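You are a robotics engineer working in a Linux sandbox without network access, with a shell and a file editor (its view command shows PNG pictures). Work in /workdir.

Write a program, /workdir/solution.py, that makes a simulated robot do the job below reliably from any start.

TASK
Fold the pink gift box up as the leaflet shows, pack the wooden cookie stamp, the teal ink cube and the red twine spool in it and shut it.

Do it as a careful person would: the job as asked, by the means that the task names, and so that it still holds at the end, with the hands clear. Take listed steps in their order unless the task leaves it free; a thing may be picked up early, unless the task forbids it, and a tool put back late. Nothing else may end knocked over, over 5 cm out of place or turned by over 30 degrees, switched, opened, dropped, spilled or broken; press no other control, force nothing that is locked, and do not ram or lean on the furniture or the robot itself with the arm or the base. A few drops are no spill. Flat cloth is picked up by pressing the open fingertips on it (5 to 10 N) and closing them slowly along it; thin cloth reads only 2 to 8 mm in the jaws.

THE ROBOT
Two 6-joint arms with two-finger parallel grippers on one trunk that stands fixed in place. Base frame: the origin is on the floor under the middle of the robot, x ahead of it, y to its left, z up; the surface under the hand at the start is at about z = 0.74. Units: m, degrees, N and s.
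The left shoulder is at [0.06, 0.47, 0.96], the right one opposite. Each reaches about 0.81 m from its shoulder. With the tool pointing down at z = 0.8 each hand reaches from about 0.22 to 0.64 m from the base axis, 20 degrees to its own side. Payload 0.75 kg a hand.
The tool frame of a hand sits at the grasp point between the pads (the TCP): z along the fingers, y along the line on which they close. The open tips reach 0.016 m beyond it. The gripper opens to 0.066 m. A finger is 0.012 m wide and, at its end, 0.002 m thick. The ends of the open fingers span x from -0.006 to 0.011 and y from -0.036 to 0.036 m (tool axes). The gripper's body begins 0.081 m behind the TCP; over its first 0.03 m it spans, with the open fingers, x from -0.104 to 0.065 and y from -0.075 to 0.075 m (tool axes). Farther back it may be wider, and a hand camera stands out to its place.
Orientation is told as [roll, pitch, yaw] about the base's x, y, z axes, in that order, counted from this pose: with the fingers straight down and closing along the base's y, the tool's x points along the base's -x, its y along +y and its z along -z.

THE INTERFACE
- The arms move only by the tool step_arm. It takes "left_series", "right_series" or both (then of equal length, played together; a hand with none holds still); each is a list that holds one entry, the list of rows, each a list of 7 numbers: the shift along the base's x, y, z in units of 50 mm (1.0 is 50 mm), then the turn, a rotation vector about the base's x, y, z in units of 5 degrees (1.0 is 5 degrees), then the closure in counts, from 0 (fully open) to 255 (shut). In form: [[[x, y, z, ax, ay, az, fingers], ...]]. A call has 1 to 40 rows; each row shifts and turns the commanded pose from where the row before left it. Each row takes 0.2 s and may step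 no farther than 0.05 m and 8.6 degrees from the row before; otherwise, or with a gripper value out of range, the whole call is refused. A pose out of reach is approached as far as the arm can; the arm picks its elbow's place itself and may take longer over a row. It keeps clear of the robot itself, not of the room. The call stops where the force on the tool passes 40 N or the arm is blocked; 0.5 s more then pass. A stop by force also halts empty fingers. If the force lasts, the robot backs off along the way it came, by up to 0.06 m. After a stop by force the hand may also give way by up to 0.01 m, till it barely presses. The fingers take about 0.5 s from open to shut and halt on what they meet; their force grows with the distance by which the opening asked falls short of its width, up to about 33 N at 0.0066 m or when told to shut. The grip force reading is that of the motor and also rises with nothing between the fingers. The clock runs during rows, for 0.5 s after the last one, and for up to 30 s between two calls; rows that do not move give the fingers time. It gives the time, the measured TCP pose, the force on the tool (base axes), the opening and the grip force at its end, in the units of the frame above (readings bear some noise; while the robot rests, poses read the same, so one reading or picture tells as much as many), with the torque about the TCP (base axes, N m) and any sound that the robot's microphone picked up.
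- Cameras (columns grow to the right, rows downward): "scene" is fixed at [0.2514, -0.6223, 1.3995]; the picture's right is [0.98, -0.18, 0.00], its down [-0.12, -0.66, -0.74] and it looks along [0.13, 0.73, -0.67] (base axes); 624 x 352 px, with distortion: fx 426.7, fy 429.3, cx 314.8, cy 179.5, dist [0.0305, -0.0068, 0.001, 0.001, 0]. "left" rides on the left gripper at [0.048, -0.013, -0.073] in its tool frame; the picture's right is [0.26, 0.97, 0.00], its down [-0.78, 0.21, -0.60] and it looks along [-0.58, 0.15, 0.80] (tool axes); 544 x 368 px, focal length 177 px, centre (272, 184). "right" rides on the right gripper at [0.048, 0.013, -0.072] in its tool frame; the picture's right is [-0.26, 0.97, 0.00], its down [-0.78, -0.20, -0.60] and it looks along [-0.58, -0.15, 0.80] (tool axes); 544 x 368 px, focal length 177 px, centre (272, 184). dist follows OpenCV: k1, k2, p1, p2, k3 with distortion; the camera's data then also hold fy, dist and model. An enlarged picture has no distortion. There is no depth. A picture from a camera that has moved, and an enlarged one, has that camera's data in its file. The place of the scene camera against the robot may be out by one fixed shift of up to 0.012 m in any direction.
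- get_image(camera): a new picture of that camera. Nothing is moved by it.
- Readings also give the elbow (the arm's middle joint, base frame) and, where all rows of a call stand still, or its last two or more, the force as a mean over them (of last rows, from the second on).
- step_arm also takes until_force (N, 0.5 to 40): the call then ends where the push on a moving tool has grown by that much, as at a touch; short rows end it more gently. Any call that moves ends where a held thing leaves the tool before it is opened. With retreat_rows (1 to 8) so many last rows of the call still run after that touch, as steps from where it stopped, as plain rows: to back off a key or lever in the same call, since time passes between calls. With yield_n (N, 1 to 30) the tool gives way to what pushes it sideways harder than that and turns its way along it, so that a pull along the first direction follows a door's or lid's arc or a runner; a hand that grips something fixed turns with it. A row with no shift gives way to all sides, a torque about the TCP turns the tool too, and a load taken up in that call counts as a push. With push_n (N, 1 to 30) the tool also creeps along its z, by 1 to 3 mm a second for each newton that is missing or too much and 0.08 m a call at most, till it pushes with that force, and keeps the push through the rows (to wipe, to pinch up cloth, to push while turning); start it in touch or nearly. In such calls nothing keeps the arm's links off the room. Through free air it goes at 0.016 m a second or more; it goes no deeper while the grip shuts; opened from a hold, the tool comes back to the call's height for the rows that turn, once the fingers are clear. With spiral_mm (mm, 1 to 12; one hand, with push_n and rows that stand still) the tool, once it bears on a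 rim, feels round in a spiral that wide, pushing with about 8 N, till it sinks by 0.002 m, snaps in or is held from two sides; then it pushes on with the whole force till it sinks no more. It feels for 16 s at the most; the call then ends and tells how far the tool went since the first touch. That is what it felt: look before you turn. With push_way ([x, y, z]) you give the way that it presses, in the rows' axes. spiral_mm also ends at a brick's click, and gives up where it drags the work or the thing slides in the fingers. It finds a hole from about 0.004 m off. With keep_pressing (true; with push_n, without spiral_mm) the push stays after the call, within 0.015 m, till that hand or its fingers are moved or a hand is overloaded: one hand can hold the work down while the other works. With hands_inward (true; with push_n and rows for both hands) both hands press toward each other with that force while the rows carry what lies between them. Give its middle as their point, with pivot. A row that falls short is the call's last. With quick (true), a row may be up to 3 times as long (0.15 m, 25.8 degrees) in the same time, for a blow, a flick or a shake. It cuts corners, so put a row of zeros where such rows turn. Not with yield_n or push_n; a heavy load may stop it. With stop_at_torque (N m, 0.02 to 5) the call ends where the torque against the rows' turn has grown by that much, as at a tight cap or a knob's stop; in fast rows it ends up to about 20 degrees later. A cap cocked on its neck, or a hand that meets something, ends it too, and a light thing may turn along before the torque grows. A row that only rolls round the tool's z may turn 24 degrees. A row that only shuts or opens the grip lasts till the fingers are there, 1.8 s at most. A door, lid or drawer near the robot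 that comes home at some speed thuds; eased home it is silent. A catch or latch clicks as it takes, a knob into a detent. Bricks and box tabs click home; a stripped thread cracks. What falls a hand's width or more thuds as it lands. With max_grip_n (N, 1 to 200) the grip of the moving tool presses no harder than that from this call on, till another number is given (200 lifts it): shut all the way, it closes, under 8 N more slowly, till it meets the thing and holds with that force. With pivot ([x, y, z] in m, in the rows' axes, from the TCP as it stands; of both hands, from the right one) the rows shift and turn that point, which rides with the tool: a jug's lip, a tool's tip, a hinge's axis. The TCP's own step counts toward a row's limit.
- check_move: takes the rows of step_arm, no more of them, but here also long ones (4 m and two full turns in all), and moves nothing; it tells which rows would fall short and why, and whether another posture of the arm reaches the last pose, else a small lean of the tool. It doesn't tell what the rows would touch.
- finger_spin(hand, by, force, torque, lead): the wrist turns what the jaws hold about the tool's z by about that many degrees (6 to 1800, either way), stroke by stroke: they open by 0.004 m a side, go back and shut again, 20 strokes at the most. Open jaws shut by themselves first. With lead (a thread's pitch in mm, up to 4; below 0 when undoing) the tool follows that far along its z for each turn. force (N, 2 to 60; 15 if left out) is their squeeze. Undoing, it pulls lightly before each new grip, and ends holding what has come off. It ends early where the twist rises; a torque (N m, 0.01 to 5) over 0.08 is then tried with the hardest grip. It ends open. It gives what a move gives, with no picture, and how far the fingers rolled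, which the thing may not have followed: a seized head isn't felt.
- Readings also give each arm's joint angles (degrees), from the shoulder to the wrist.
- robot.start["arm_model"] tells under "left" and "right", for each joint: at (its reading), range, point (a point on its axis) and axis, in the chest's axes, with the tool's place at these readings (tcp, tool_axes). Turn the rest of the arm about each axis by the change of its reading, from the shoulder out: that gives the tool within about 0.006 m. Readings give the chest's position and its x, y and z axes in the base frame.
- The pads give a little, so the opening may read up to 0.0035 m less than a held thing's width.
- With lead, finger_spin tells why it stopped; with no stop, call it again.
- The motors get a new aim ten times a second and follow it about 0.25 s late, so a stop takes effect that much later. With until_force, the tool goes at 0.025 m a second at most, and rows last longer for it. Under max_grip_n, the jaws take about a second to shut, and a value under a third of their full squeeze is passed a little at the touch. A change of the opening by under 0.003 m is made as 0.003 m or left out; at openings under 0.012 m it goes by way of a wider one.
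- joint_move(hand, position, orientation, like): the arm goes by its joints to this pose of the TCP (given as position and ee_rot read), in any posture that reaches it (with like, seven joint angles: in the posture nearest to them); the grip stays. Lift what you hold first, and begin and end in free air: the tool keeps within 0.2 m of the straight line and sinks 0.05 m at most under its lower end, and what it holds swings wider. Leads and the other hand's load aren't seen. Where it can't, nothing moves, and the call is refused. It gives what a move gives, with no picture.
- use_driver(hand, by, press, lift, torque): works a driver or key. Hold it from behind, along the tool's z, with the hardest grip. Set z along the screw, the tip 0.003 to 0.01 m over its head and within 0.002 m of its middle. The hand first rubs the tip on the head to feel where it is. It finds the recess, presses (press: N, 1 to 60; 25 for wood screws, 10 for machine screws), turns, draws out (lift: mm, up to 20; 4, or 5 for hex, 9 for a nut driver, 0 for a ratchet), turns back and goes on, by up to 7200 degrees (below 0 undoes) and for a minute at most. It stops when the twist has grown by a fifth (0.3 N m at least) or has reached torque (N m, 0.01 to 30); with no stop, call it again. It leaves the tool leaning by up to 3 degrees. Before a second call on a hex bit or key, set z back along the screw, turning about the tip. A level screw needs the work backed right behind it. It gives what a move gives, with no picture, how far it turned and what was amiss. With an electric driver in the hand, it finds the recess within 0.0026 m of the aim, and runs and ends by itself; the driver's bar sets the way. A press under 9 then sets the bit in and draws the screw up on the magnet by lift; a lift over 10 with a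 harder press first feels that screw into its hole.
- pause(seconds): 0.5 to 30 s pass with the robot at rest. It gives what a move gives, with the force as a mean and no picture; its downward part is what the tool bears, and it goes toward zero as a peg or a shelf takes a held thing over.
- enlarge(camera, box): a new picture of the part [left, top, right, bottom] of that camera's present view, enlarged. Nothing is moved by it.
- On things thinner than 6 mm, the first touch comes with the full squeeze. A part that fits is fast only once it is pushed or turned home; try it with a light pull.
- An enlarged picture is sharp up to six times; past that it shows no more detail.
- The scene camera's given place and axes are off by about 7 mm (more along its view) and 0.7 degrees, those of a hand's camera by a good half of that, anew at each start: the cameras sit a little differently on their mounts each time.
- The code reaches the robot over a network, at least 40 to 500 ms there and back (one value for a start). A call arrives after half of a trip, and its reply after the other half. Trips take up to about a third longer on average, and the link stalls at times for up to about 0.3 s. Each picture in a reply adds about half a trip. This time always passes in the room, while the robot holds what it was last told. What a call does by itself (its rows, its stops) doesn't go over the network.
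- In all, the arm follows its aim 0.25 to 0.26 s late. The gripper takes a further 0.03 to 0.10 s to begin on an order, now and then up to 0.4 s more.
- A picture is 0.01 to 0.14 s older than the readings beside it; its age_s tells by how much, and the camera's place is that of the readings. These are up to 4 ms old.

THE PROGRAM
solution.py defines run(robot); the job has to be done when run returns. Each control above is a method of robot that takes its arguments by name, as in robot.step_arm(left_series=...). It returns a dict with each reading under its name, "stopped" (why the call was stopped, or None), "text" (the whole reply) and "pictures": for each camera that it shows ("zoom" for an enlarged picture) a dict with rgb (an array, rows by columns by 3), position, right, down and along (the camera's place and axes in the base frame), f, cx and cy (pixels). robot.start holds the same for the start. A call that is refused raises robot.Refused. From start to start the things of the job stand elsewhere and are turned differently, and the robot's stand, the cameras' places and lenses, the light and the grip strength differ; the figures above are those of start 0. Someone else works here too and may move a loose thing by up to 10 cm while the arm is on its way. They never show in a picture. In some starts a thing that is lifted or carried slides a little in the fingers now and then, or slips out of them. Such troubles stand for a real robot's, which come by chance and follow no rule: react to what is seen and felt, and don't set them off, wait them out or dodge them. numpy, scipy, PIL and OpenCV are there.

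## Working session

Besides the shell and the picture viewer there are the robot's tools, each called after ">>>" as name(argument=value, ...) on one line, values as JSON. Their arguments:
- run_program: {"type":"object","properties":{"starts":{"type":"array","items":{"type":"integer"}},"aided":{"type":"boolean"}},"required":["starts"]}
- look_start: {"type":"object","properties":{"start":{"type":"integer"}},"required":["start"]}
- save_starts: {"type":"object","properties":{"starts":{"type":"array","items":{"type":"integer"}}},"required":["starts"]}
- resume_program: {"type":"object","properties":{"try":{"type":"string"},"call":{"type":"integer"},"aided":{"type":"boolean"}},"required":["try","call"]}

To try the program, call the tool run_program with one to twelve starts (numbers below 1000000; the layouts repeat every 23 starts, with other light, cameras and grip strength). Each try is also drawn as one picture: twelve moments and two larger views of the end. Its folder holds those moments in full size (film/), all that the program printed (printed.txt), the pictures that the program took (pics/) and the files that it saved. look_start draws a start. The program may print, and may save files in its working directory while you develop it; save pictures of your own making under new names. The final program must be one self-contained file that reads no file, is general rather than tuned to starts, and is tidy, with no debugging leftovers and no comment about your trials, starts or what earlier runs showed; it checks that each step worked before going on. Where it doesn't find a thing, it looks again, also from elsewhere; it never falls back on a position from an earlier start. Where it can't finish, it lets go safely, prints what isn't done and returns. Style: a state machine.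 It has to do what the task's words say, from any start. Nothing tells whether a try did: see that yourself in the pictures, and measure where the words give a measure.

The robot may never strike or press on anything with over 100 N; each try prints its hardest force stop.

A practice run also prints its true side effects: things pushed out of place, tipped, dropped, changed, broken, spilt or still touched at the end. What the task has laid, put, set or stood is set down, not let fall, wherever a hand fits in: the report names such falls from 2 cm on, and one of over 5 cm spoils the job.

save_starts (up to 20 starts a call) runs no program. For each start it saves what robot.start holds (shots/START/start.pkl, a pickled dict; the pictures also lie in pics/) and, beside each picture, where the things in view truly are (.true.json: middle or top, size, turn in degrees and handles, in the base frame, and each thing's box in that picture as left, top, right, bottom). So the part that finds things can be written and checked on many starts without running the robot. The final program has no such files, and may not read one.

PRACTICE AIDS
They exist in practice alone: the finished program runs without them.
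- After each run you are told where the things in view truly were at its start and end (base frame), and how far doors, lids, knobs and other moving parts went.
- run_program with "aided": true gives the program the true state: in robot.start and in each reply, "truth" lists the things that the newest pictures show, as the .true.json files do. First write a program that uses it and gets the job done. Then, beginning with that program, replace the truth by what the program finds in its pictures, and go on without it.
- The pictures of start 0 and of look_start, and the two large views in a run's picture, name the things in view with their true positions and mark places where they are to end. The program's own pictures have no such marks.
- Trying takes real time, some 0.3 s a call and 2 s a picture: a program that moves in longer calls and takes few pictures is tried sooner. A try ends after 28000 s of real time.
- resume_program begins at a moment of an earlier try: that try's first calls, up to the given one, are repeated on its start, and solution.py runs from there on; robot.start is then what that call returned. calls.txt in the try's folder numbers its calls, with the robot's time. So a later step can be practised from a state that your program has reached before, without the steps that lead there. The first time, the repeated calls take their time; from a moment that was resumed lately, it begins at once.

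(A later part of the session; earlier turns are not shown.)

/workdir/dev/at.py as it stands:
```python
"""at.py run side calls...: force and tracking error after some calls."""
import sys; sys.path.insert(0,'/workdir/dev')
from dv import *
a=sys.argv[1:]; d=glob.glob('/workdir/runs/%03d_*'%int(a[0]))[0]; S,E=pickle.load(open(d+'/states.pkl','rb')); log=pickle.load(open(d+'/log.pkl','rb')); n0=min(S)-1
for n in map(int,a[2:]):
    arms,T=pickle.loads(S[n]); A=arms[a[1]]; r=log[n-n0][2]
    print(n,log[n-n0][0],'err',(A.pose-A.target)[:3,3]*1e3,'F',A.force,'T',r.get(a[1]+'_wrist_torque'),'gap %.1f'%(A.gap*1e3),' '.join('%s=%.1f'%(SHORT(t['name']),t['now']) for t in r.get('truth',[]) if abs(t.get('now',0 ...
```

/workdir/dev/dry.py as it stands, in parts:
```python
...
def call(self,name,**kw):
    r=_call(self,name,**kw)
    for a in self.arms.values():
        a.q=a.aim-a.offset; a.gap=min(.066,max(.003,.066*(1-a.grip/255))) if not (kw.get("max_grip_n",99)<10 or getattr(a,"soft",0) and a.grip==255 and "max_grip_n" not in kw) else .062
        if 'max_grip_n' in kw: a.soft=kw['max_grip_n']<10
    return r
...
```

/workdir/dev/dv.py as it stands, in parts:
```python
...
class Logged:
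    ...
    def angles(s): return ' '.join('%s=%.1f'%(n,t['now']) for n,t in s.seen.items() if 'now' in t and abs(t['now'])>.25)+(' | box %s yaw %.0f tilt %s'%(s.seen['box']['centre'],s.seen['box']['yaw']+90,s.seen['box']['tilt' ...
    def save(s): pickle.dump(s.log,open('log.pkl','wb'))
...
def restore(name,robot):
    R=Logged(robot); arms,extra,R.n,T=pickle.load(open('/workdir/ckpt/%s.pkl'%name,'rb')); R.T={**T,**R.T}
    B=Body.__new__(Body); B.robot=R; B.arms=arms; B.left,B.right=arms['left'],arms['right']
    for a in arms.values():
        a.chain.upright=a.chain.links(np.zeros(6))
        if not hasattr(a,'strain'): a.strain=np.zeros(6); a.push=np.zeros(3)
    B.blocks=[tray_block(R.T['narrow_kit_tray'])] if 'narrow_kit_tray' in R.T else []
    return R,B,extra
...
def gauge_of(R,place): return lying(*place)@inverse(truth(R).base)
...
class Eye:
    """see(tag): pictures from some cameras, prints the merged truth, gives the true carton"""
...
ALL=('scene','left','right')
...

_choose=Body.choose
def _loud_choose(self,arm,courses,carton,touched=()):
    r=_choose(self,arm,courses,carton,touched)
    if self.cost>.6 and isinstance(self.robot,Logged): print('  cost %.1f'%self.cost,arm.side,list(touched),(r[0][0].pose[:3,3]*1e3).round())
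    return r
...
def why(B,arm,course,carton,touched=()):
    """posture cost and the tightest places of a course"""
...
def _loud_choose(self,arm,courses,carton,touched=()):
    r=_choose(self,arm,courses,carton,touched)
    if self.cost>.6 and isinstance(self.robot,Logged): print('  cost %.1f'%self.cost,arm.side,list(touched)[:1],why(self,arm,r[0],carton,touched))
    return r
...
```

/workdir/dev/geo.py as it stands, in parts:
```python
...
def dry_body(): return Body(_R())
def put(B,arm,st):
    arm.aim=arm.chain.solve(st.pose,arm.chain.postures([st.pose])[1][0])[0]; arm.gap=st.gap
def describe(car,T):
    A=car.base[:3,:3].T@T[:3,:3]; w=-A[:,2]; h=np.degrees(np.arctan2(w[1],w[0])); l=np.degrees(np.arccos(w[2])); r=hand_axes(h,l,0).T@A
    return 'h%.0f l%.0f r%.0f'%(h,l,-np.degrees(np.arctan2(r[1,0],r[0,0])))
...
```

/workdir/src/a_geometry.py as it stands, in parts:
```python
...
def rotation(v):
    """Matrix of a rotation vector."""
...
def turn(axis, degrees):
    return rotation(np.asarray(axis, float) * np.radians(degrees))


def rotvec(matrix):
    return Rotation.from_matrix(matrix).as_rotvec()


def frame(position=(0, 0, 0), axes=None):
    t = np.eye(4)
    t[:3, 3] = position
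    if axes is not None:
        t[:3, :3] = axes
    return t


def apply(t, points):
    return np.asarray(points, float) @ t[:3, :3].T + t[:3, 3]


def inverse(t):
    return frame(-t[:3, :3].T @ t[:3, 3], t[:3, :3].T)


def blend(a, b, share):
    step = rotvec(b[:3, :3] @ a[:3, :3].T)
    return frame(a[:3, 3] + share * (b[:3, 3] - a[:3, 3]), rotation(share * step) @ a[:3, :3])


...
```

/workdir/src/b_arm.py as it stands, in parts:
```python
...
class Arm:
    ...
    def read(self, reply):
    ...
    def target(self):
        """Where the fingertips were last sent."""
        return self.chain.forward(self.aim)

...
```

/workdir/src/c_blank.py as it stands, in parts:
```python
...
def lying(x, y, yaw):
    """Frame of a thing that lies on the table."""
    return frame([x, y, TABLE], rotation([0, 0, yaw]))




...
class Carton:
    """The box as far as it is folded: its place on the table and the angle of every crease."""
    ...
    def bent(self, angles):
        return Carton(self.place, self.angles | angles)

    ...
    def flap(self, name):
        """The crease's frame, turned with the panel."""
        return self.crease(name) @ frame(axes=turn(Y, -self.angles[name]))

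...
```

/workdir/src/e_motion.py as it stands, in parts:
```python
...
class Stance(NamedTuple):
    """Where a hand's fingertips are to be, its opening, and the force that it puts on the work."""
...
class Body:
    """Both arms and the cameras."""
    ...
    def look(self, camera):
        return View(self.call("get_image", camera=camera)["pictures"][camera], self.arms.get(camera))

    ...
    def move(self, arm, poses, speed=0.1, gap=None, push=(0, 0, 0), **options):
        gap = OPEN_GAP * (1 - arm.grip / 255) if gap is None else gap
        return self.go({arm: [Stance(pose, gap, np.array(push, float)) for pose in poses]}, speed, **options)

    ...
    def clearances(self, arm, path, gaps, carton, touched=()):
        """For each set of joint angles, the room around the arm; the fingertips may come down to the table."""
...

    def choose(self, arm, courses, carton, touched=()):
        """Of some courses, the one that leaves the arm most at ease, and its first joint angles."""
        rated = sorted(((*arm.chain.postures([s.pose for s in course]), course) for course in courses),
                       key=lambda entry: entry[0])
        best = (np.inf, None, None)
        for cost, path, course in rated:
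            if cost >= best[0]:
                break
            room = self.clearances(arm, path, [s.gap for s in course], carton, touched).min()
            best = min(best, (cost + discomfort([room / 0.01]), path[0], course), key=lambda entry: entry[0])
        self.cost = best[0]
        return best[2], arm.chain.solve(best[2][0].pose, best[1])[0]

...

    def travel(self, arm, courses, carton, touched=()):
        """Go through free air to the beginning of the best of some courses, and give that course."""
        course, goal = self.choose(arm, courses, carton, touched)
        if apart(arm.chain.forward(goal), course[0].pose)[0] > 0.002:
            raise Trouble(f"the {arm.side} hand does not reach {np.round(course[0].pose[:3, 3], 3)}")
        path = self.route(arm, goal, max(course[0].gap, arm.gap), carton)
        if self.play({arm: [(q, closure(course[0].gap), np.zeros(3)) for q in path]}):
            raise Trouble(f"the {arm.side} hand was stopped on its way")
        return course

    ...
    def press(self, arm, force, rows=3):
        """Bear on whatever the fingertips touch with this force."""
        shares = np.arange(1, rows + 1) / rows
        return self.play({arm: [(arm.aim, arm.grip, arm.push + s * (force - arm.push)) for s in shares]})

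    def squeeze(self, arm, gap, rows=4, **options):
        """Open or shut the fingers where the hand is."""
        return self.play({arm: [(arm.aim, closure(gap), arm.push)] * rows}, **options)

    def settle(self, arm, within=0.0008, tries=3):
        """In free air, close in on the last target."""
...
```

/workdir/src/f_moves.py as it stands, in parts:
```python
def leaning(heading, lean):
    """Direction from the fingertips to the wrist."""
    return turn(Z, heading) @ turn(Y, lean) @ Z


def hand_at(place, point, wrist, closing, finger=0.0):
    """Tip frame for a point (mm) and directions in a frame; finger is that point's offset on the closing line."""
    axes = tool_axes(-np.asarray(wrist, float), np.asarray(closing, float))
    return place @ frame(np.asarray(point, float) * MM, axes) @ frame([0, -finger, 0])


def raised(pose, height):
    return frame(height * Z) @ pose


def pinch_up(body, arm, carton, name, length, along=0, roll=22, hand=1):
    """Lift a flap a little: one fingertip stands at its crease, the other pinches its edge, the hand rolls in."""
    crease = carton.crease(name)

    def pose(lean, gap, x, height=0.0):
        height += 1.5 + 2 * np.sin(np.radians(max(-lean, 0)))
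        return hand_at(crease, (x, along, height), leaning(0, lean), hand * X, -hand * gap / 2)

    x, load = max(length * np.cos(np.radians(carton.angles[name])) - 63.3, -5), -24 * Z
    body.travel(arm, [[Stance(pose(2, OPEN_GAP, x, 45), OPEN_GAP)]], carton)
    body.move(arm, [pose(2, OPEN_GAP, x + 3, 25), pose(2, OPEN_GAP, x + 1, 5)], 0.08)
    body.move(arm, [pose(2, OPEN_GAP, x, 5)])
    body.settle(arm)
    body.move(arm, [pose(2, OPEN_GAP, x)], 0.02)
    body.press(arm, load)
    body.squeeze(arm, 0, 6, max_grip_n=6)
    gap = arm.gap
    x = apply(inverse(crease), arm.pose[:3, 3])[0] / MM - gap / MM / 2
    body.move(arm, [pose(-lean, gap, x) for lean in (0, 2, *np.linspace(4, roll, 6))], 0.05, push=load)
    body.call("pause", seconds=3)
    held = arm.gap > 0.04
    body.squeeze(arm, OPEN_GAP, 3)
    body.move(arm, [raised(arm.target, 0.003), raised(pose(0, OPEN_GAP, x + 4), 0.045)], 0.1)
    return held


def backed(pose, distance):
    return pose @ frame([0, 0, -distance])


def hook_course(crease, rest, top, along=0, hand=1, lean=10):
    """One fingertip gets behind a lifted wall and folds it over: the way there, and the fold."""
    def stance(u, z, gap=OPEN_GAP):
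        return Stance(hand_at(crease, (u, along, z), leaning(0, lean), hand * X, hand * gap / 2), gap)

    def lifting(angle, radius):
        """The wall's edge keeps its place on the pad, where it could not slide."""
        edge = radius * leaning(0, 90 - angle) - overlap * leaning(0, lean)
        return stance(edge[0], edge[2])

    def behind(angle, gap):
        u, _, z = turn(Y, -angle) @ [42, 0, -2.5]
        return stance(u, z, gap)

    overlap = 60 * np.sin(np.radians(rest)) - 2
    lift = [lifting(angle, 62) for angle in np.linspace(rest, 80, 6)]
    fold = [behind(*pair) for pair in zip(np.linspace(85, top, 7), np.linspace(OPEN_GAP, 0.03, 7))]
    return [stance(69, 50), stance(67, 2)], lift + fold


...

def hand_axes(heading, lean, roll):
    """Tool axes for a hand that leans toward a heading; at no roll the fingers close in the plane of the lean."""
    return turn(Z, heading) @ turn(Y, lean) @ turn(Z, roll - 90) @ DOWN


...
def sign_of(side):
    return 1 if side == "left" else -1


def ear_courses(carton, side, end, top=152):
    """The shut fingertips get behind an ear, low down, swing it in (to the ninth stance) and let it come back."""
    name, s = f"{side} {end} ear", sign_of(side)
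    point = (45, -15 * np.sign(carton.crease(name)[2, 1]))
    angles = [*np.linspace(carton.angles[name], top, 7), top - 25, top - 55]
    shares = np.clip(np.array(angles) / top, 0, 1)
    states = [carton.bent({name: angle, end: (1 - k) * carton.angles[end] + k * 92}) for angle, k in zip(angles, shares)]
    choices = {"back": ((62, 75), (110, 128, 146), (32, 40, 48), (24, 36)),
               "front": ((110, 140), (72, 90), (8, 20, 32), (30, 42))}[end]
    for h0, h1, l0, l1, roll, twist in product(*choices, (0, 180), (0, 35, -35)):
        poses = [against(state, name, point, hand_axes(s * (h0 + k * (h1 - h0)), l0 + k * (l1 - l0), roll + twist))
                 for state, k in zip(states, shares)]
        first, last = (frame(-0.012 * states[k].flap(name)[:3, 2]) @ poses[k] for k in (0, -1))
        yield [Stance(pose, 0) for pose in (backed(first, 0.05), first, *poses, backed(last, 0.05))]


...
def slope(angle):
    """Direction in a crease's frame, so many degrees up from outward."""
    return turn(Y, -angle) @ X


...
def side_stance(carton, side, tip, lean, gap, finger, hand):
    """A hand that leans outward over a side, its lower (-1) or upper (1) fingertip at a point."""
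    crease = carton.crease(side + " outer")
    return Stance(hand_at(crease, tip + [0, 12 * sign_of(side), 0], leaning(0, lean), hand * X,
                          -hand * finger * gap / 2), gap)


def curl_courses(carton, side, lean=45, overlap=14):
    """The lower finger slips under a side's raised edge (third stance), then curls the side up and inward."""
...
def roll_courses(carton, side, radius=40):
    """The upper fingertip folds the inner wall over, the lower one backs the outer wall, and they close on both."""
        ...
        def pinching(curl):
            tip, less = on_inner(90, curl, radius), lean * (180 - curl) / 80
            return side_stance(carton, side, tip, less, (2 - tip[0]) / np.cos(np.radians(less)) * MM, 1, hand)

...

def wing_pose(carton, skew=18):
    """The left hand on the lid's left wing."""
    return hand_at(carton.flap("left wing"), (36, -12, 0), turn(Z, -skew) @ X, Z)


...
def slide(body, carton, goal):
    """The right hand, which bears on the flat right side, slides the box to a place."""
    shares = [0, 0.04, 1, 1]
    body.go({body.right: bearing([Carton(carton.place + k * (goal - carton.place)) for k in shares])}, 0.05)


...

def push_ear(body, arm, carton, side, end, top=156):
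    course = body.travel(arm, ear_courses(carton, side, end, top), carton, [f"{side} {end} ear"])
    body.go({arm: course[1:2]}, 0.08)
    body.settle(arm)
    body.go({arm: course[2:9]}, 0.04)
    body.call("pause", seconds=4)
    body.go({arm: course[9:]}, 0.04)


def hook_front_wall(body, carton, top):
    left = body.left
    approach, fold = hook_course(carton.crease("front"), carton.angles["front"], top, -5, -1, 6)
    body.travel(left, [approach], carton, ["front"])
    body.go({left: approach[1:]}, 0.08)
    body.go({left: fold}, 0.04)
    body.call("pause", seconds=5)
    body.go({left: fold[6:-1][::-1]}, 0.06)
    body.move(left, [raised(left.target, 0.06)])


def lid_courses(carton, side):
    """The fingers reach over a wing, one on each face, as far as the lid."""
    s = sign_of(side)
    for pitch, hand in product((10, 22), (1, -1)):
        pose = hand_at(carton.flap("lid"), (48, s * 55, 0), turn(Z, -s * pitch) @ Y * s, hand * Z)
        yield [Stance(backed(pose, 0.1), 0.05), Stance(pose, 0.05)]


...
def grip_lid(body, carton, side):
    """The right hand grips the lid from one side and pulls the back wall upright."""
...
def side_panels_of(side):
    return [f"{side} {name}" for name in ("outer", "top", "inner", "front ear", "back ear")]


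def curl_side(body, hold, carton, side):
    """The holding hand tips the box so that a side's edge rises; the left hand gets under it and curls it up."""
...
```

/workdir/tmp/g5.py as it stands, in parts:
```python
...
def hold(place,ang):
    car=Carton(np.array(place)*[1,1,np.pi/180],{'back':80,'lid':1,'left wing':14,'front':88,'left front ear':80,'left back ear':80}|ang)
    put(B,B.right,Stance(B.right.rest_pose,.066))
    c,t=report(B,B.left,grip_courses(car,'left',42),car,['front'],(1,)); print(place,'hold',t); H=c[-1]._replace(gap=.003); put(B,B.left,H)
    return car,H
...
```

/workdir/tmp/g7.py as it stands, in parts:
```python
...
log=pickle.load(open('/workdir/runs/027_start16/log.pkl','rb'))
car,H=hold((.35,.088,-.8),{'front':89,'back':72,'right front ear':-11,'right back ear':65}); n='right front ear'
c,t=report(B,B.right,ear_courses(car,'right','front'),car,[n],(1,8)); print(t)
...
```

```bash
cd /workdir; python3 - <<'E'
s=open('src/f_moves.py').read()
a=s.index('def pinch_up'); b=s.index('def backed')
s=s[:a]+'''def pinching(carton, name, along, hand, lean, gap, x, height=0.0):
    """One fingertip stands on the card at a flap's crease, the other lies outward of it."""
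    height += 1.5 + 2 * np.sin(np.radians(max(-lean, 0)))
    return Stance(hand_at(carton.crease(name), (x, along, height), leaning(0, lean), hand * X, -hand * gap / 2), gap)


def pinch_courses(carton, name, length, along, roll):
    x = max(length * np.cos(np.radians(carton.angles[name])) - 63.3, -5)
    for hand in (1, -1):
        steps = [(2, x, 45), (2, x + 3, 25), (2, x + 1, 5), (2, x, 5), (2, x, 0), (-roll / 2, x, 0), (-roll, x, 0)]
        yield [pinching(carton, name, along, hand, lean, OPEN_GAP, x, height) for lean, x, height in steps]


def pinch_up(body, carton, name, length, along, roll):
    """Lift a flap a little: the outer fingertip pinches its edge, and the hand rolls in about the inner one."""
    arm, crease, load = body.left, carton.crease(name), -24 * Z
    course = body.travel(arm, pinch_courses(carton, name, length, along, roll), carton, list(PANELS))
    hand = np.sign(course[0].pose[:3, 1] @ crease[:3, 0])
    body.go({arm: course[1:3]}, 0.08)
    body.go({arm: course[3:4]}, 0.1)
    body.settle(arm)
    body.go({arm: course[4:5]}, 0.02)
    body.press(arm, load)
    body.squeeze(arm, 0, 6, max_grip_n=6)
    gap = arm.gap
    x = (apply(inverse(crease), arm.pose[:3, 3])[0] - gap / 2) / MM
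    rolling = [pinching(carton, name, along, hand, -lean, gap, x).pose for lean in (0, 2, *np.linspace(4, roll, 6))]
    body.move(arm, rolling, 0.05, push=load)
    body.call("pause", seconds=3)
    held = arm.gap > 0.04
    body.squeeze(arm, OPEN_GAP, 3)
    body.move(arm, [raised(arm.target, 0.003), pinching(carton, name, along, hand, 0, OPEN_GAP, x + 4, 45).pose])
    return held


'''+s[b:]
a=s.index('def hook_course'); b=s.index('def hand_axes')
s=s[:a]+'''def hook_courses(carton, top, lean=6):
    """One fingertip comes down behind the lifted front wall (second stance), hooks it and folds it over."""
    def lifting(angle):
        """The wall's edge keeps its place on the pad, where it could not slide."""
        return 62 * slope(angle) - (60 * np.sin(np.radians(rest)) - 2) * leaning(0, lean)

    rest = carton.angles["front"]
    tips = [(69, 0, 50), (67, 0, 2), *(lifting(angle) for angle in np.linspace(rest, 80, 6)),
            *(turn(Y, -angle) @ [46, 0, -2.5] for angle in np.linspace(85, top, 8))]
    gaps = [OPEN_GAP] * 8 + list(np.linspace(OPEN_GAP, 0.03, 8))
    for hand in (1, -1):
        yield [Stance(hand_at(carton.crease("front"), tip, leaning(0, lean), hand * X, hand * gap / 2), gap)
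               for tip, gap in zip(tips, gaps)]


def flap_courses(carton, side):
    """The open fingertips come down on a flat side."""
    s = sign_of(side)
    for heading, lean, hand in product((70, 90, 110), (30, 20), (1, -1)):
        pose = hand_at(carton.base, (0, s * 180, 3), leaning(s * heading, lean), hand * X)
        yield [Stance(raised(pose, height), OPEN_GAP) for height in (0.04, 0.006, 0)]


def hold_down(body, carton, side, force=18):
    arm = body.arms[side]
    course = body.travel(arm, flap_courses(carton, side), carton, side_panels_of(side)[:3])
    body.go({arm: course[1:2]}, 0.1)
    body.go({arm: course[2:]}, 0.02)
    body.press(arm, -force * Z)


'''+s[b:]
a=s.index('def wing_pose'); b=s.index('def push_ear')
s=s[:a]+'''def wing_courses(carton, top):
    """The lower finger slips under the lifted right wing, the hand closes on it (fourth stance) and swings the
    back wall up by it."""
    keys = np.array([(0, 0, 45), (45, 0, 30), (70, 0, 19), (105, 0, 6), (135, -3, 0)]).T
    states = [carton.bent({"back": angle, "lid": np.interp(angle, *keys[:2]), "right wing": np.interp(angle, *keys[::2])})
              for angle in np.linspace(0, top, 16)]
    for skew, hand in product((18, 0), (1, -1)):
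        under = [Stance(hand_at(carton.crease("right wing"), (x, 12, z), leaning(1.1 * skew, 45),
                                hand * leaning(1.1 * skew, -45), -hand * 0.015), 0.03)
                 for x, z in ((80, 50), (64, 3), (44, 2))]
        yield under + [Stance(hand_at(state.flap("right wing"), (36, 12, 0), turn(Z, skew) @ X, hand * Z), 0)
                       for state in states]


'''+s[b:]
a=s.index('def hook_front_wall'); b=s.index('def lid_courses')
s=s[:a]+s[b:]
s=s.replace('''hand_at(crease, tip + [0, 12 * sign_of(side), 0], leaning(0, lean), hand * X,
                          -hand * finger * gap / 2), gap)''','''hand_at(crease, tip + [0, 12 * s, 0], turn(X, -8 * s) @ leaning(0, lean), hand * slope(-lean),
                          -hand * finger * gap / 2), gap)''').replace('''    crease = carton.crease(side + " outer")
''','''    crease, s = carton.crease(side + " outer"), sign_of(side)
''')
open('src/f_moves.py','w').write(s)
E
cat > dev/stations.py <<'E'
from geo import *
B=dry_body(); L,Rt=B.left,B.right; D=np.array([1,1,np.pi/180])
B.blocks=[(frame([.4,-.215,.74]),np.array([.25,.2,.024]))]
def park(a): put(B,a,Stance(a.rest_pose,.066))
class Rate:
    def __init__(s,loud): s.out=[]; s.loud=loud
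    def __call__(s,tag,arm,courses,car,touched,hold=False):
        c,q=B.choose(arm,courses,car,touched); s.out.append((tag,B.cost))
        if s.loud: print('  ',tag,'%.1f'%B.cost,describe(car,c[-1].pose),why(B,arm,c,car,touched) if B.cost>.3 else '')
        if hold: put(B,arm,c[-1])
        return c
    def __str__(s): return ' '.join('%s:%.1f'%x for x in s.out)
def flat(P,r):
    car=Carton(P*D); park(L); park(Rt); ALLP=list(PANELS)
    r('flapR',Rt,flap_courses(car,'right'),car,ALLP,True)
    r('pinF',L,pinch_courses(car,'front',62.7,0,22),car,ALLP)
    r('hook',L,hook_courses(car.bent({'front':12}),158),car,ALLP)
    car=car.bent({'front':90,'left front ear':-30,'right front ear':-30}); park(Rt)
    r('pinW',L,pinch_courses(car,'right wing',54.5,11,40),car,['lid','right wing','back','tuck','right back ear'])
    r('flapL',L,flap_courses(car,'left'),car,side_panels_of('left')[:3],True)
    r('wing',Rt,wing_courses(car,135),car,['lid','right wing','back','tuck'])
def side_work(P,r,side,ears=True):
    other='right' if side=='left' else 'left'
    A={'front':89,'back':90,'right front ear':-30,'left front ear':-30}
    if side=='right': A|={'left front ear':90,'left back ear':90,'left outer':90,'left top':90,'left inner':90}
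    car=Carton(P*D,A); park(L)
    r('lid',Rt,lid_courses(car,other),car,['lid',other+' wing'],True); Rt.gap=.003
    for end in('back','front'):
        n=f'{side} {end} ear'
        if ears: r(end[0]+'e',L,ear_courses(car,side,end,156),car,[n])
        car=car.bent({n:87})
    r('curl',L,curl_courses(car,side),car,side_panels_of(side))
    car=car.bent({side+' outer':50,side+' top':23}); r('roll',L,roll_courses(car,side),car,side_panels_of(side))
E
cat > tmp/t.py <<'E'
import sys; sys.path.insert(0,'/workdir/dev')
from stations import *
res=[]
for yaw in(-25,-32,-40,-48,-56):
  for dx in(0,-.015,-.03):
    for dy in(0,.02):
        O=OUTLINE@rotation([0,0,np.radians(yaw)])[:2,:2].T; P=np.array([.6-O[:,0].max()+dx,.012-O[:,1].min()+dy,yaw])
        r=Rate(0); flat(P,r); side_work(P,r,'left',0); res.append((sum(c for _,c in r.out),P,str(r)))
for c,P,t in sorted(res,key=lambda x:x[0])[:9]: print('%.1f'%c,P*[1e3,1e3,1],t)
r=Rate(1); P=min(res,key=lambda x:x[0])[1]; flat(P,r); side_work(P,r,'left')
E
time python3 tmp/t.py
```

```text
55.8 [332.21 272.8  -40.  ] flapR:12.7 pinF:0.0 hook:0.2 pinW:0.1 flapL:0.0 wing:42.7 lid:0.1 curl:0.0 roll:0.0
62.2 [332.21 252.8  -40.  ] flapR:12.6 pinF:0.0 hook:0.1 pinW:0.3 flapL:0.0 wing:49.3 lid:0.0 curl:0.0 roll:0.0
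64.9 [353.19 295.02 -48.  ] flapR:17.5 pinF:0.0 hook:0.1 pinW:0.1 flapL:0.0 wing:46.3 lid:0.7 curl:0.3 roll:0.0
67.9 [316.44 240.   -32.  ] flapR:8.3 pinF:4.5 hook:6.8 pinW:0.4 flapL:0.0 wing:47.2 lid:0.0 curl:0.0 roll:0.7
68.0 [353.19 275.02 -48.  ] flapR:16.5 pinF:0.0 hook:0.0 pinW:0.2 flapL:0.0 wing:50.8 lid:0.2 curl:0.2 roll:0.0
68.3 [316.44 260.   -32.  ] flapR:8.3 pinF:4.6 hook:6.9 pinW:0.2 flapL:0.0 wing:48.1 lid:0.0 curl:0.0 roll:0.2
69.0 [338.19 275.02 -48.  ] flapR:24.0 pinF:0.0 hook:0.1 pinW:0.1 flapL:0.0 wing:44.4 lid:0.2 curl:0.1 roll:0.0
72.3 [306.92 237.54 -25.  ] flapR:7.3 pinF:6.9 hook:9.0 pinW:0.4 flapL:0.0 wing:46.7 lid:0.0 curl:0.0 roll:2.0
72.4 [317.21 252.8  -40.  ] flapR:25.4 pinF:0.8 hook:2.6 pinW:0.2 flapL:0.0 wing:43.4 lid:0.0 curl:0.0 roll:0.0
   flapR 12.7 h-70 l20 r-109 post 0.25 (d0.55 pitch45 slack13) stand/fing84@1:-25
   pinF 0.0 h-0 l22 r180 
   hook 0.2 h180 l6 r-0 
   pinW 0.1 h90 l40 r-0 
   flapL 0.0 h70 l20 r109 
   wing 42.7 h-102 l77 r-47 post 3.00 (d0.55 pitch2 slack8) stand/rail@18:-53 block0/fing46@1:-4
   lid 0.1 h-90 l68 r-90 
   be 0.6 h121 l37 r145 post 0.35 (d0.56 pitch32 slack13) left front ear/d405@7:5 front/d405@8:5 left wing/cam@4:8
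   fe 0.8 h108 l34 r180 post 0.01 (d0.38 pitch29 slack23) left back ear/fing46@8:1 front/fing64@8:5
   curl 0.0 h98 l46 r174 
   roll 0.0 h180 l8 r90 
real	0m5.720s
user	0m5.818s
sys	0m0.068s
```

```bash
cd /workdir; python3 - <<'E'
s=open('src/f_moves.py').read()
a=s.index('def wing_courses'); b=s.index('def push_ear')
s=s[:a]+'''def wing_courses(carton, top):
    """The lower finger slips under the lifted left wing, the hand closes on it (fourth stance) and swings the
    back wall up by it."""
    keys = np.array([(0, 0, 45), (45, 0, 30), (70, 0, 19), (105, 0, 6), (135, -3, 0)]).T
    states = [carton.bent({"back": angle, "lid": np.interp(angle, *keys[:2]), "left wing": np.interp(angle, *keys[::2])})
              for angle in np.linspace(0, top, 16)]
    for skew, hand in product((-18, 0, 18), (1, -1)):
        under = [Stance(hand_at(carton.crease("left wing"), (x, -12, z), leaning(1.1 * skew, 45),
                                hand * leaning(1.1 * skew, -45), -hand * 0.015), 0.03)
                 for x, z in ((80, 50), (64, 3), (44, 2))]
        yield under + [Stance(hand_at(state.flap("left wing"), (36, -12, 0), turn(Z, skew) @ X, hand * Z), 0)
                       for state in states]


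def swing_back_wall(body, carton, top=130):
    """The left hand swings the back wall up by the lid's wing, well past upright, and lets it come back."""
    arm = body.left
    course = body.travel(arm, wing_courses(carton, top), carton, ["left wing", "lid", "tuck", "back"])
    body.go({arm: course[1:2]}, 0.08)
    body.go({arm: course[2:4]}, 0.04, max_grip_n=30)
    body.squeeze(arm, 0, 5)
    held = arm.gap > 0.0012
    if held:
        body.go({arm: course[4:]}, 0.06)
        body.call("pause", seconds=5)
        body.go({arm: course[12:-1][::-1]}, 0.06)
    body.squeeze(arm, 0.025, 3)
    body.move(arm, [backed(arm.target, 0.05)], 0.06)
    return held


def hook_front_wall(body, carton, top=166):
    """Fold the lifted front wall far over, so that it springs back to upright."""
    arm = body.left
    course = body.travel(arm, hook_courses(carton, top), carton, ["front", "base", "left front ear", "right front ear"])
    body.go({arm: course[1:2]}, 0.08)
    body.go({arm: course[2:]}, 0.04)
    body.call("pause", seconds=6)
    body.go({arm: course[8:-1][::-1]}, 0.06)
    body.move(arm, [raised(arm.target, 0.06)])


def drag_courses(carton, places):
    """The upright fingertips come down on the flat left side (third stance) and take the box through some places."""
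    for heading in (0, 180):
        poses = [hand_at(lying(*place), (0, 138, 3), Z, turn(Z, heading) @ X) for place in (carton.place, *places)]
        yield [Stance(pose, OPEN_GAP) for pose in (raised(poses[0], 0.04), raised(poses[0], 0.006), *poses)]


def drag(body, carton, places, force=16):
    arm = body.left
    course = body.travel(arm, drag_courses(carton, places), carton, side_panels_of("left")[:3])
    body.go({arm: course[1:2]}, 0.1)
    body.settle(arm)
    body.go({arm: course[2:3]}, 0.02)
    body.press(arm, -force * Z)
    stances = []
    for old, new in zip(course[2:], course[3:]):
        way = (new.pose - old.pose)[:3, 3]
        push = -force * Z + 0.45 * force * way / max(np.linalg.norm(way), 0.005)
        stances += [Stance(blend(old.pose, new.pose, share), OPEN_GAP, push) for share in (0.05, 1)]
    body.go({arm: stances}, 0.05)
    body.press(arm, -force * Z)
    body.move(arm, [raised(arm.target, 0.003), raised(arm.target, 0.04)])


'''+s[b:]
open('src/f_moves.py','w').write(s)
s=open('dev/stations.py').read()
a=s.index('def flat'); b=s.index('def side_work')
s=s[:a]+'''def atW(P,r):
    car=Carton(P*D); park(L); park(Rt); ALLP=list(PANELS)
    r('flapR',Rt,flap_courses(car,'right'),car,ALLP,True)
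    r('pinW',L,pinch_courses(car,'left wing',54.5,-11,40),car,ALLP)
    r('wing',L,wing_courses(car,130),car,['lid','left wing','back','tuck'])
def atF(P,r,ears=True):
    car=Carton(P*D,{'back':66}); park(L); park(Rt); ALLP=list(PANELS)
    r('drag',L,drag_courses(car,[]),car,side_panels_of('left')[:3])
    r('flapR',Rt,flap_courses(car,'right'),car,side_panels_of('right')[:3],True)
    r('pinF',L,pinch_courses(car,'front',62.7,0,22),car,ALLP)
    r('hook',L,hook_courses(car.bent({'front':12}),166),car,['front','base'])
    car=car.bent({'front':90,'left front ear':-30,'right front ear':-30}); park(L)
    r('lid',Rt,lid_courses(car,'right'),car,['lid','right wing'],True); Rt.gap=.003; car=car.bent({'back':90})
    for end in('back','front'):
        n=f'left {end} ear'
        if ears: r(end[0]+'e',L,ear_courses(car,'left',end,156),car,[n])
        car=car.bent({n:87})
'''+s[b:]
open('dev/stations.py','w').write(s)
E
cat > tmp/t.py <<'E'
import sys; sys.path.insert(0,'/workdir/dev')
from stations import *
def search(f,grid,n=3,**k):
    res=[]
    for P in product(*grid):
        r=Rate(0); f(np.array(P),r,**k); res.append((sum(c for _,c in r.out),P,str(r)))
    res.sort()
    for c,P,t in res[:n]: print('%.1f'%c,P,t)
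    f(np.array(res[0][1]),Rate(1),**k)
search(atW,((.28,.3),(.235,.25),(-10,0,10,20)))
search(atF,((.355,.37,.385),(.235,.25),(-10,-20,-30)))
search(side_work,((.32,.335,.35,.37),(.235,.255),(-25,-35,-45)),side='left',ears=False)
search(side_work,((.37,.39),(.17,.2,.23),(160,172,185)),side='right')
E
time python3 tmp/t.py
```

```text
0.1 (0.28, 0.25, -10) flapR:0.0 pinW:0.0 wing:0.0
0.1 (0.28, 0.235, -10) flapR:0.0 pinW:0.0 wing:0.0
0.1 (0.3, 0.235, 0) flapR:0.0 pinW:0.0 wing:0.1
   flapR 0.0 h-70 l30 r-107 
   pinW 0.0 h-90 l40 r180 
   wing 0.0 h102 l76 r51 
1.3 (0.355, 0.235, -30) drag:0.0 flapR:0.0 pinF:0.0 hook:0.0 lid:0.0 be:0.4 fe:0.9
1.3 (0.355, 0.25, -30) drag:0.0 flapR:0.1 pinF:0.0 hook:0.0 lid:0.0 be:0.4 fe:0.9
1.5 (0.355, 0.235, -20) drag:0.0 flapR:0.0 pinF:0.0 hook:0.1 lid:0.1 be:0.2 fe:1.1
   drag 0.0 h-180 l0 r-0 
   flapR 0.0 h-70 l20 r-109 
   pinF 0.0 h-0 l22 r180 
   hook 0.0 h180 l6 r-0 
   lid 0.0 h-86 l81 r66 
   be 0.4 h121 l37 r145 post 0.24 (d0.55 pitch25 slack15) left front ear/d405@7:6 front/d405@8:6 left wing/cam@4:8
   fe 0.9 h108 l34 r180 post 0.07 (d0.38 pitch22 slack32) left back ear/fing46@8:1 front/fing64@8:4
0.0 (0.32, 0.235, -45) lid:0.0 curl:0.0 roll:0.0
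0.0 (0.335, 0.235, -45) lid:0.0 curl:0.0 roll:0.0
0.0 (0.37, 0.255, -35) lid:0.0 curl:0.0 roll:0.0
   lid 0.0 h-90 l68 r-90 
   curl 0.0 h98 l46 r174 
   roll 0.0 h180 l8 r90 
1.1 (0.37, 0.23, 172) lid:0.0 be:0.2 fe:0.8 curl:0.0 roll:0.0
1.1 (0.37, 0.2, 172) lid:0.0 be:0.3 fe:0.8 curl:0.0 roll:0.0
1.1 (0.39, 0.23, 172) lid:0.0 be:0.2 fe:0.9 curl:0.0 roll:0.0
   lid 0.0 h90 l80 r-90 
   be 0.2 h-121 l37 r35 
   fe 0.8 h-108 l34 r0 post 0.02 (d0.52 pitch51 slack24) right back ear/fing46@8:1 front/fing64@8:5
   curl 0.0 h-98 l46 r6 
   roll 0.0 h-180 l8 r90 
real	1m7.140s
user	1m7.236s
sys	0m0.060s
```

```bash
cd /workdir
cat >> src/f_moves.py <<'E'


def roll_side(body, carton, side):
    """Fold a side's inner wall over the ears and pinch it home."""
    arm = body.left
    course = body.travel(arm, roll_courses(carton, side), carton, side_panels_of(side))
    body.go({arm: course[1:2]}, 0.06)
    body.settle(arm)
    body.go({arm: course[2:]}, 0.04)
    body.squeeze(arm, 0, 8, max_grip_n=200)
E
cat > solution.py <<'E'
import sys; sys.path.insert(0,'/workdir/dev')
from dv import *
def run(robot):
    R,B,E=restore('cal16',robot); R.E=E; B.look('scene'); E['G']=G=gauge_of(R,E['place']); see=Eye(R,B,G); D=np.array([1,1,np.pi/180])
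    try:
        L,Rt=B.left,B.right
        car=see('start'); B.park(Rt,car)
        W,F=(.295,.24,-3)*D,(.365,.245,-33)*D
        drag(B,car,[W]); see.expect=Carton(W); car=see('slid')
        hold_down(B,car,'right')
        print(pinch_up(B,car,'left wing',54.5,-11,40)); see.expect=Carton(W,{'left wing':18}); car=see('pinched',('scene','left'))
        print(swing_back_wall(B,car)); see.expect=Carton(W,{'back':66}); car=see('back',ALL)
        B.move(Rt,[raised(Rt.target,.06)])
        drag(B,car,[F]); see.expect=Carton(F,car.angles); car=see('slid',ALL)
        hold_down(B,car,'right')
        for k in range(2):
            print(pinch_up(B,car,'front',62.7,-15,22)); see.expect=car.bent({'front':12}); car=see('pinch',('scene','left'))
        hook_front_wall(B,car,170); see.expect=car.bent({'front':88,'left front ear':-30,'right front ear':-30}); car=see('front',ALL)
        B.move(Rt,[raised(Rt.target,.06)])
        hold=grip_lid(B,car,'right'); see.expect=car.bent({'back':90}); car=see(('lid',Rt.gap),ALL)
        for end in('back','front'):
            push_ear(B,L,car,'left',end); see.expect=car.bent({f'left {end} ear':85}); car=see('ear',ALL)
        curl_side(B,hold,car,'left'); see.expect=car.bent({'left outer':50,'left top':23}); car=see('curled',ALL)
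        roll_side(B,car,'left'); see(('shut',L.gap),ALL)
        B.call('pause',seconds=2); B.squeeze(L,.04,4); see('open',ALL)
    finally: R.save()
E
python3 dev/dry.py
```

```text
True
True
  cost 8.3 left ['left outer'] post 0.00 (d0.39 pitch24 slack38) left wing/body@3:-19 lid/d405@3:-13 left back ear/fing46@3:-1
  cost 0.6 right ['right outer'] post 0.05 (d0.53 pitch40 slack18) stand/rail@2:2
True
True
  cost 0.9 left ['left back ear'] post 0.61 (d0.57 pitch28 slack10) front/d405@8:5 left front ear/d405@7:5 left wing/cam@4:8
  cost 0.8 left ['left front ear'] post 0.01 (d0.39 pitch34 slack34) left back ear/fing46@8:1 front/fing64@8:6
dry ok 2.5s rows 700
```

```bash
cd /workdir; python3 - <<'E'
s=open('src/e_motion.py').read()
s=s.replace('''    def choose(self, arm, courses, carton, touched=()):
        """Of some courses, the one that leaves the arm most at ease, and its first joint angles."""''','''    def choose(self, arm, courses, carton, touched=(), still=None):
        """Of some courses, the one that leaves the arm most at ease, and its first joint angles.
        The box lies still for so many stances."""''')
s=s.replace("self.clearances(arm, path, [s.gap for s in course], carton, touched).min()","self.clearances(arm, path, [s.gap for s in course], carton, touched)[:still].min()")
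s=s.replace("def travel(self, arm, courses, carton, touched=()):","def travel(self, arm, courses, carton, touched=(), still=None):").replace("self.choose(arm, courses, carton, touched)","self.choose(arm, courses, carton, touched, still)")
open('src/e_motion.py','w').write(s)
s=open('src/f_moves.py').read()
s=s.replace('''drag_courses(carton, places), carton, side_panels_of("left")[:3])''','''drag_courses(carton, places), carton, side_panels_of("left")[:3], 3)''')
open('src/f_moves.py','w').write(s)
s=open('dev/dv.py').read()
a=s.index('_choose=Body.choose'); b=s.index('def why')
s=s[:a]+'_choose=Body.choose\n'+s[b:]
s=s.replace("def _loud_choose(self,arm,courses,carton,touched=()):\n    r=_choose(self,arm,courses,carton,touched)","def _loud_choose(self,arm,courses,carton,touched=(),still=None):\n    r=_choose(self,arm,courses,carton,touched,still)")
open('dev/dv.py','w').write(s)
E
cat > tmp/t.py <<'E'
import sys; sys.path.insert(0,'/workdir/dev')
from stations import *
res=[]
for P in product((.35,.36,.37),(.235,.25),(-24,-28,-32)):
    r=Rate(0); atF(np.array(P),r); side_work(np.array(P),r,'left',False); res.append((sum(c for _,c in r.out),P,str(r)))
for c,P,t in sorted(res)[:5]: print('%.1f'%c,P,t)
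E
python3 tmp/t.py
```

```text
1.7 (0.36, 0.25, -32) drag:0.0 flapR:0.1 pinF:0.0 hook:0.0 lid:0.0 be:0.6 fe:0.8 lid:0.0 curl:0.0 roll:0.2
1.8 (0.37, 0.25, -32) drag:0.0 flapR:0.0 pinF:0.0 hook:0.0 lid:0.0 be:0.8 fe:0.8 lid:0.0 curl:0.0 roll:0.1
1.8 (0.36, 0.235, -32) drag:0.0 flapR:0.0 pinF:0.0 hook:0.0 lid:0.0 be:0.6 fe:0.8 lid:0.0 curl:0.0 roll:0.4
1.9 (0.36, 0.25, -28) drag:0.0 flapR:0.0 pinF:0.0 hook:0.0 lid:0.0 be:0.4 fe:0.9 lid:0.0 curl:0.0 roll:0.6
2.0 (0.37, 0.25, -28) drag:0.0 flapR:0.0 pinF:0.0 hook:0.0 lid:0.1 be:0.5 fe:0.8 lid:0.0 curl:0.0 roll:0.5
```

```bash
cd /workdir; sed -i 's/(.365,.245,-33)/(.368,.245,-32)/' solution.py; python3 dev/dry.py
```

```text
True
True
True
True
  cost 0.9 left ['left back ear'] post 0.60 (d0.57 pitch27 slack10) front/d405@8:5 left front ear/d405@7:5 left wing/cam@4:8
  cost 0.8 left ['left front ear'] post 0.01 (d0.39 pitch34 slack34) left back ear/fing46@8:1 front/fing64@8:6
dry ok 2.8s rows 699
```

>>> resume_program(try="012_start16", call=43, aided=true)

```text
start 16: the program crashed; ended at 303 s after 123 calls; force stops 1, the hardest at 49 N; side effects: gift box left front ear is still touched; gift box lid is still touched; picture: runs/037_start16/film.png
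truly, at the start (base frame, m): pink gift box middle [0.382, 0.183, 0.741], turned -91.0 degrees; wooden cookie stamp middle [0.462, -0.18, 0.753], turned 105.0 degrees; pink gift box inside top [0.386, 0.183, 0.743], turned -91.0 degrees; teal ink cube middle [0.389, -0.199, 0.753], turned 105.0 degrees; red twine spool middle [0.317, -0.219, 0.753], turned 105.0 degrees; pink gift box front wall middle [0.292, 0.184, 0.741], turned to 0.0 degrees (shut 90.0, open 0.0); narrow kit tray middle [0.389, -0.199, 0.745], turned 105.0 degrees; pink gift box right front ear middle [0.292, 0.068, 0.741], turned to -0.0 degrees (shut 90.0, open 0.0); pink gift box right outer wall middle [0.381, 0.058, 0.741], turned to -0.0 degrees (shut 90.0, open 0.0); pink gift box right wall top middle [0.38, 0.023, 0.741], turned to 0.0 degrees (shut 90.0, open 0.0); pink gift box back wall middle [0.473, 0.182, 0.741], turned to -0.0 degrees (shut 90.0, open 0.0); pink gift box left front ear middle [0.294, 0.3, 0.741], turned to -0.0 degrees (shut 90.0, open 0.0); pink gift box right inner wall middle [0.38, -0.011, 0.741], turned to 0.0 degrees (shut 90.0, open 0.0); pink gift box right back ear middle [0.47, 0.066, 0.741], turned to 0.0 degrees (shut 90.0, open 0.0); pink gift box left outer wall middle [0.383, 0.308, 0.741], turned to -0.0 degrees (shut 90.0, open 0.0); pink gift box left wall top middle [0.384, 0.343, 0.741], turned to 0.0 degrees (shut 90.0, open 0.0)
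truly, at the end (base frame, m): pink gift box middle [0.385, 0.232, 0.741], turned -108.0 degrees; wooden cookie stamp middle [0.462, -0.18, 0.753], turned 105.0 degrees; pink gift box inside top [0.389, 0.231, 0.743], turned -108.0 degrees; teal ink cube middle [0.389, -0.199, 0.753], turned 105.0 degrees; red twine spool middle [0.317, -0.219, 0.753], turned 105.0 degrees; pink gift box left front ear middle [0.337, 0.37, 0.743], turned to -0.3 degrees (shut 90.0, open 0.0); pink gift box right lid wing middle [0.414, 0.112, 0.862], turned to 0.0 degrees (shut 90.0, open 0.0); pink gift box left outer wall middle [0.424, 0.351, 0.741], turned to 0.0 degrees (shut 90.0, open 0.0); pink gift box lid middle [0.447, 0.212, 0.862], turned to 3.0 degrees (shut 90.0, open 0.0); pink gift box left wall top middle [0.435, 0.384, 0.742], turned to 0.2 degrees (shut 90.0, open 0.0); pink gift box left inner wall middle [0.446, 0.416, 0.742], turned to -0.0 degrees (shut 90.0, open 0.0); pink gift box right back ear middle [0.407, 0.102, 0.772], turned to 0.5 degrees (shut 90.0, open 0.0); pink gift box back wall middle [0.444, 0.213, 0.773], turned to 85.9 degrees (shut 90.0, open 0.0); pink gift box left back ear middle [0.447, 0.306, 0.773], turned to 90.8 degrees (shut 90.0, open 0.0); pink gift box tuck flap middle [0.449, 0.211, 0.947], turned to 0.1 degrees (shut 90.0, open 0.0); pink gift box front wall middle [0.3, 0.26, 0.744], turned to 4.0 degrees (shut 90.0, open 0.0)
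truly, parts that move: pink gift box front wall turns from 90 (shut) to 0 (open) degrees: 0 at the start, 0 to 33 on the way, 4 at the end; pink gift box right front ear turns from 90 (shut) to 0 (open) degrees: -0 at the start, -0 to 1.1 on the way, 1 at the end; pink gift box right outer wall turns from 90 (shut) to 0 (open) degrees: -0 at the start, -0.1 to 1.1 on the way, 0.5 at the end; pink gift box right wall top turns from 90 (shut) to 0 (open) degrees: 0 at the start, -0.3 to 0 on the way, -0 at the end; pink gift box back wall turns from 90 (shut) to 0 (open) degrees: -0 at the start, -0.1 to 85.9 on the way, 85.9 at the end; pink gift box left front ear turns from 90 (shut) to 0 (open) degrees: -0 at the start, -0.3 to 0.2 on the way, -0.3 at the end; pink gift box right inner wall turns from 90 (shut) to 0 (open) degrees: 0 at the start, 0 to 0.3 on the way, 0 at the end; pink gift box right back ear turns from 90 (shut) to 0 (open) degrees: 0 at the start, 0 to 0.5 on the way, 0.5 at the end
[45] start  |382 181 -0.8 
[54] slid  |328 230 8.3 
True
[73] pinched Lw=22 |331 234 8.1 
True
[86] back Lw=15 |326 234 9.4 
[99] slid  |392 236 -18.8 
True
[118] pinch F=8 B=59 |392 235 -18.8 
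True
[133] pinch F=13 |392 235 -18.9 
[142] front  |392 235 -18.9 
  cost 0.9 right ['lid'] post 0.87 (d0.56 pitch35 slack4) 
[154] ('lid', 0.0018) B=84 lid=5 |389 230 -19.2 
[165] ear B=86 lid=3 Lbe=91 |386 230 -18.2 
  cost 23.1 left ['left front ear'] post 0.06 (d0.39 pitch14 slack36) table/fing46@1:-38 left wing/d405@8:-15 lid/d405@8:-10
  [166] stopped: stopped in row 23 (left hand): the force on the tool passed its limit at 49 N (the readings are from after the stop); the commanded pose is now the me
Traceback (most recent call last):
  File "solution.py", line 22, in run
    push_ear(B,L,car,'left',end); see.expect=car.bent({f'left {end} ear':85}); car=see('ear',ALL)
    ~~~~~~~~^^^^^^^^^^^^^^^^^^^^
  File "/workdir/src/f_moves.py", line 248, in push_ear
    course = body.travel(arm, ear_courses(carton, side, end, top), carton, [f"{side} {end} ear"])
  File "/workdir/src/e_motion.py", line 179, in travel
    raise Trouble(f"the {arm.side} hand was stopped on its way")
dv.Trouble: the left hand was stopped on its way
```

```bash
cd /workdir; python3 dev/at.py 37 left 48 49 50 51 52 88 89 90 91 92 93 94 95 134 135 136 137 138; python3 - <<'E'
import sys; sys.path.insert(0,'/workdir/dev')
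from dv import *
S,E=pickle.load(open('runs/037_start16/states.pkl','rb'))
for n in(50,51,52,93,94,95,135):
    A=pickle.loads(S[n])[0]['left']; print(n,A.pose[:3,3]*1e3,np.degrees(rotvec(A.pose[:3,:3]@A.target[:3,:3].T)),np.degrees(A.q))
E
```

```text
48 step_arm err [-0.34  0.35 -0.  ] F [ 0.  -1.2  3.7] T [0.0, -0.01, 0.03] gap 66.0 
49 step_arm err [-2.41  1.87  0.5 ] F [-2.4  2.8  6.5] T [0.04, 0.0, 0.02] gap 65.8 
50 step_arm err [-1.6  1.5  0.5] F [-4.   0.8 16.7] T [0.08, -0.63, 0.11] gap 65.8 
51 step_arm err [-3.67  1.76  1.15] F [ 7.1 -4.7  5.5] T [0.07, -0.2, -0.01] gap 66.0 
52 step_arm err [ 0.31 -0.08  1.53] F [-2.8  2.4  2.4] T [0.05, 0.11, -0.04] gap 66.0 
88 step_arm err [-0.56  0.45  0.21] F [ 4.7 -2.2 -3.6] T [-0.02, -0.08, 0.01] gap 65.5 Llid_wing=14.9
89 step_arm err [-1.24  0.91 -0.87] F [ 2.8 -0.1  3.5] T [0.03, 0.09, -0.01] gap 65.5 
90 step_arm err [-0.05 -1.17  0.06] F [-4.2  0.9  1.8] T [-0.04, -0.11, -0.01] gap 65.5 
91 step_arm err [0.71 0.32 0.14] F [-2.5  1.6  1.7] T [-0.03, 0.06, -0.04] gap 65.5 
92 step_arm err [1.12 0.07 0.44] F [-4.3  2.9  5.1] T [0.08, 0.04, 0.04] gap 65.5 
93 step_arm err [ 1.5  -0.12  0.23] F [ 4.3 -1.6 13.7] T [-0.04, 0.42, 0.16] gap 65.5 
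94 step_arm err [ 2.45 -1.63  0.66] F [-10.6   0.6  13.2] T [0.14, 0.28, 0.24] gap 66.0 Llid_wing=14.9
95 step_arm err [ 2.64 -1.39  0.65] F [ 6.5 -2.3 11.9] T [0.11, 0.26, 0.04] gap 65.0 Llid_wing=14.9
134 step_arm err [ 0.81 -1.05  0.67] F [ 4.7 -4.1 -3.3] T [0.06, 0.09, -0.01] gap 66.0 front=13.4 back=59.0
135 step_arm err [0.01 0.35 0.14] F [-0.2 -0.9  2.6] T [0.06, -0.02, -0.04] gap 66.0 front=13.4 back=59.0
136 step_arm err [ 1.93 -1.83  2.54] F [-4.8  2.3  2.5] T [0.04, 0.12, -0.04] gap 30.0 back=59.0 front=13.4
137 pause err [ 3.41 -2.42  2.05] F [-3.2  2.2  3.3] T [0.1, 0.05, -0.06] gap 30.0 back=59.0 front=13.4
138 step_arm err [1.26 0.36 0.91] F [ 7.1 -3.4 -4. ] T [0.03, 0.09, -0.01] gap 66.0 front=13.4 back=59.0
50 [382.16 320.96 743.5 ] [ 0.17  0.14 -0.34] [ 26.16  25.86 119.1   -3.61  35.22 -65.5 ]
51 [298.55 379.57 744.15] [ 0.19  0.71 -0.59] [ 22.15  15.37 140.72  -3.32  24.62 -72.2 ]
52 [302.53 377.73 744.53] [ 0.04  0.09 -0.39] [ 22.27  15.48 140.29  -3.51  24.3  -71.7 ]
93 [304.97 370.05 743.23] [ 0.08 -0.26  0.25] [ 23.7   16.21 139.34  -3.9   24.22 -56.9 ]
94 [443.58 360.4  743.66] [-0.01 -0.39  0.37] [  17.26   30.54  109.42   -3.61   39.6  -104.9 ]
95 [443.77 360.64 743.65] [ 0.11 -0.43 -0.01] [  17.28   30.55  109.4    -3.81   39.61 -105.1 ]
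135 [303.63 265.45 747.09] [-0.12 -0.03  0.42] [ 41.99  18.8  132.8   -9.    22.8  117.9 ]
```

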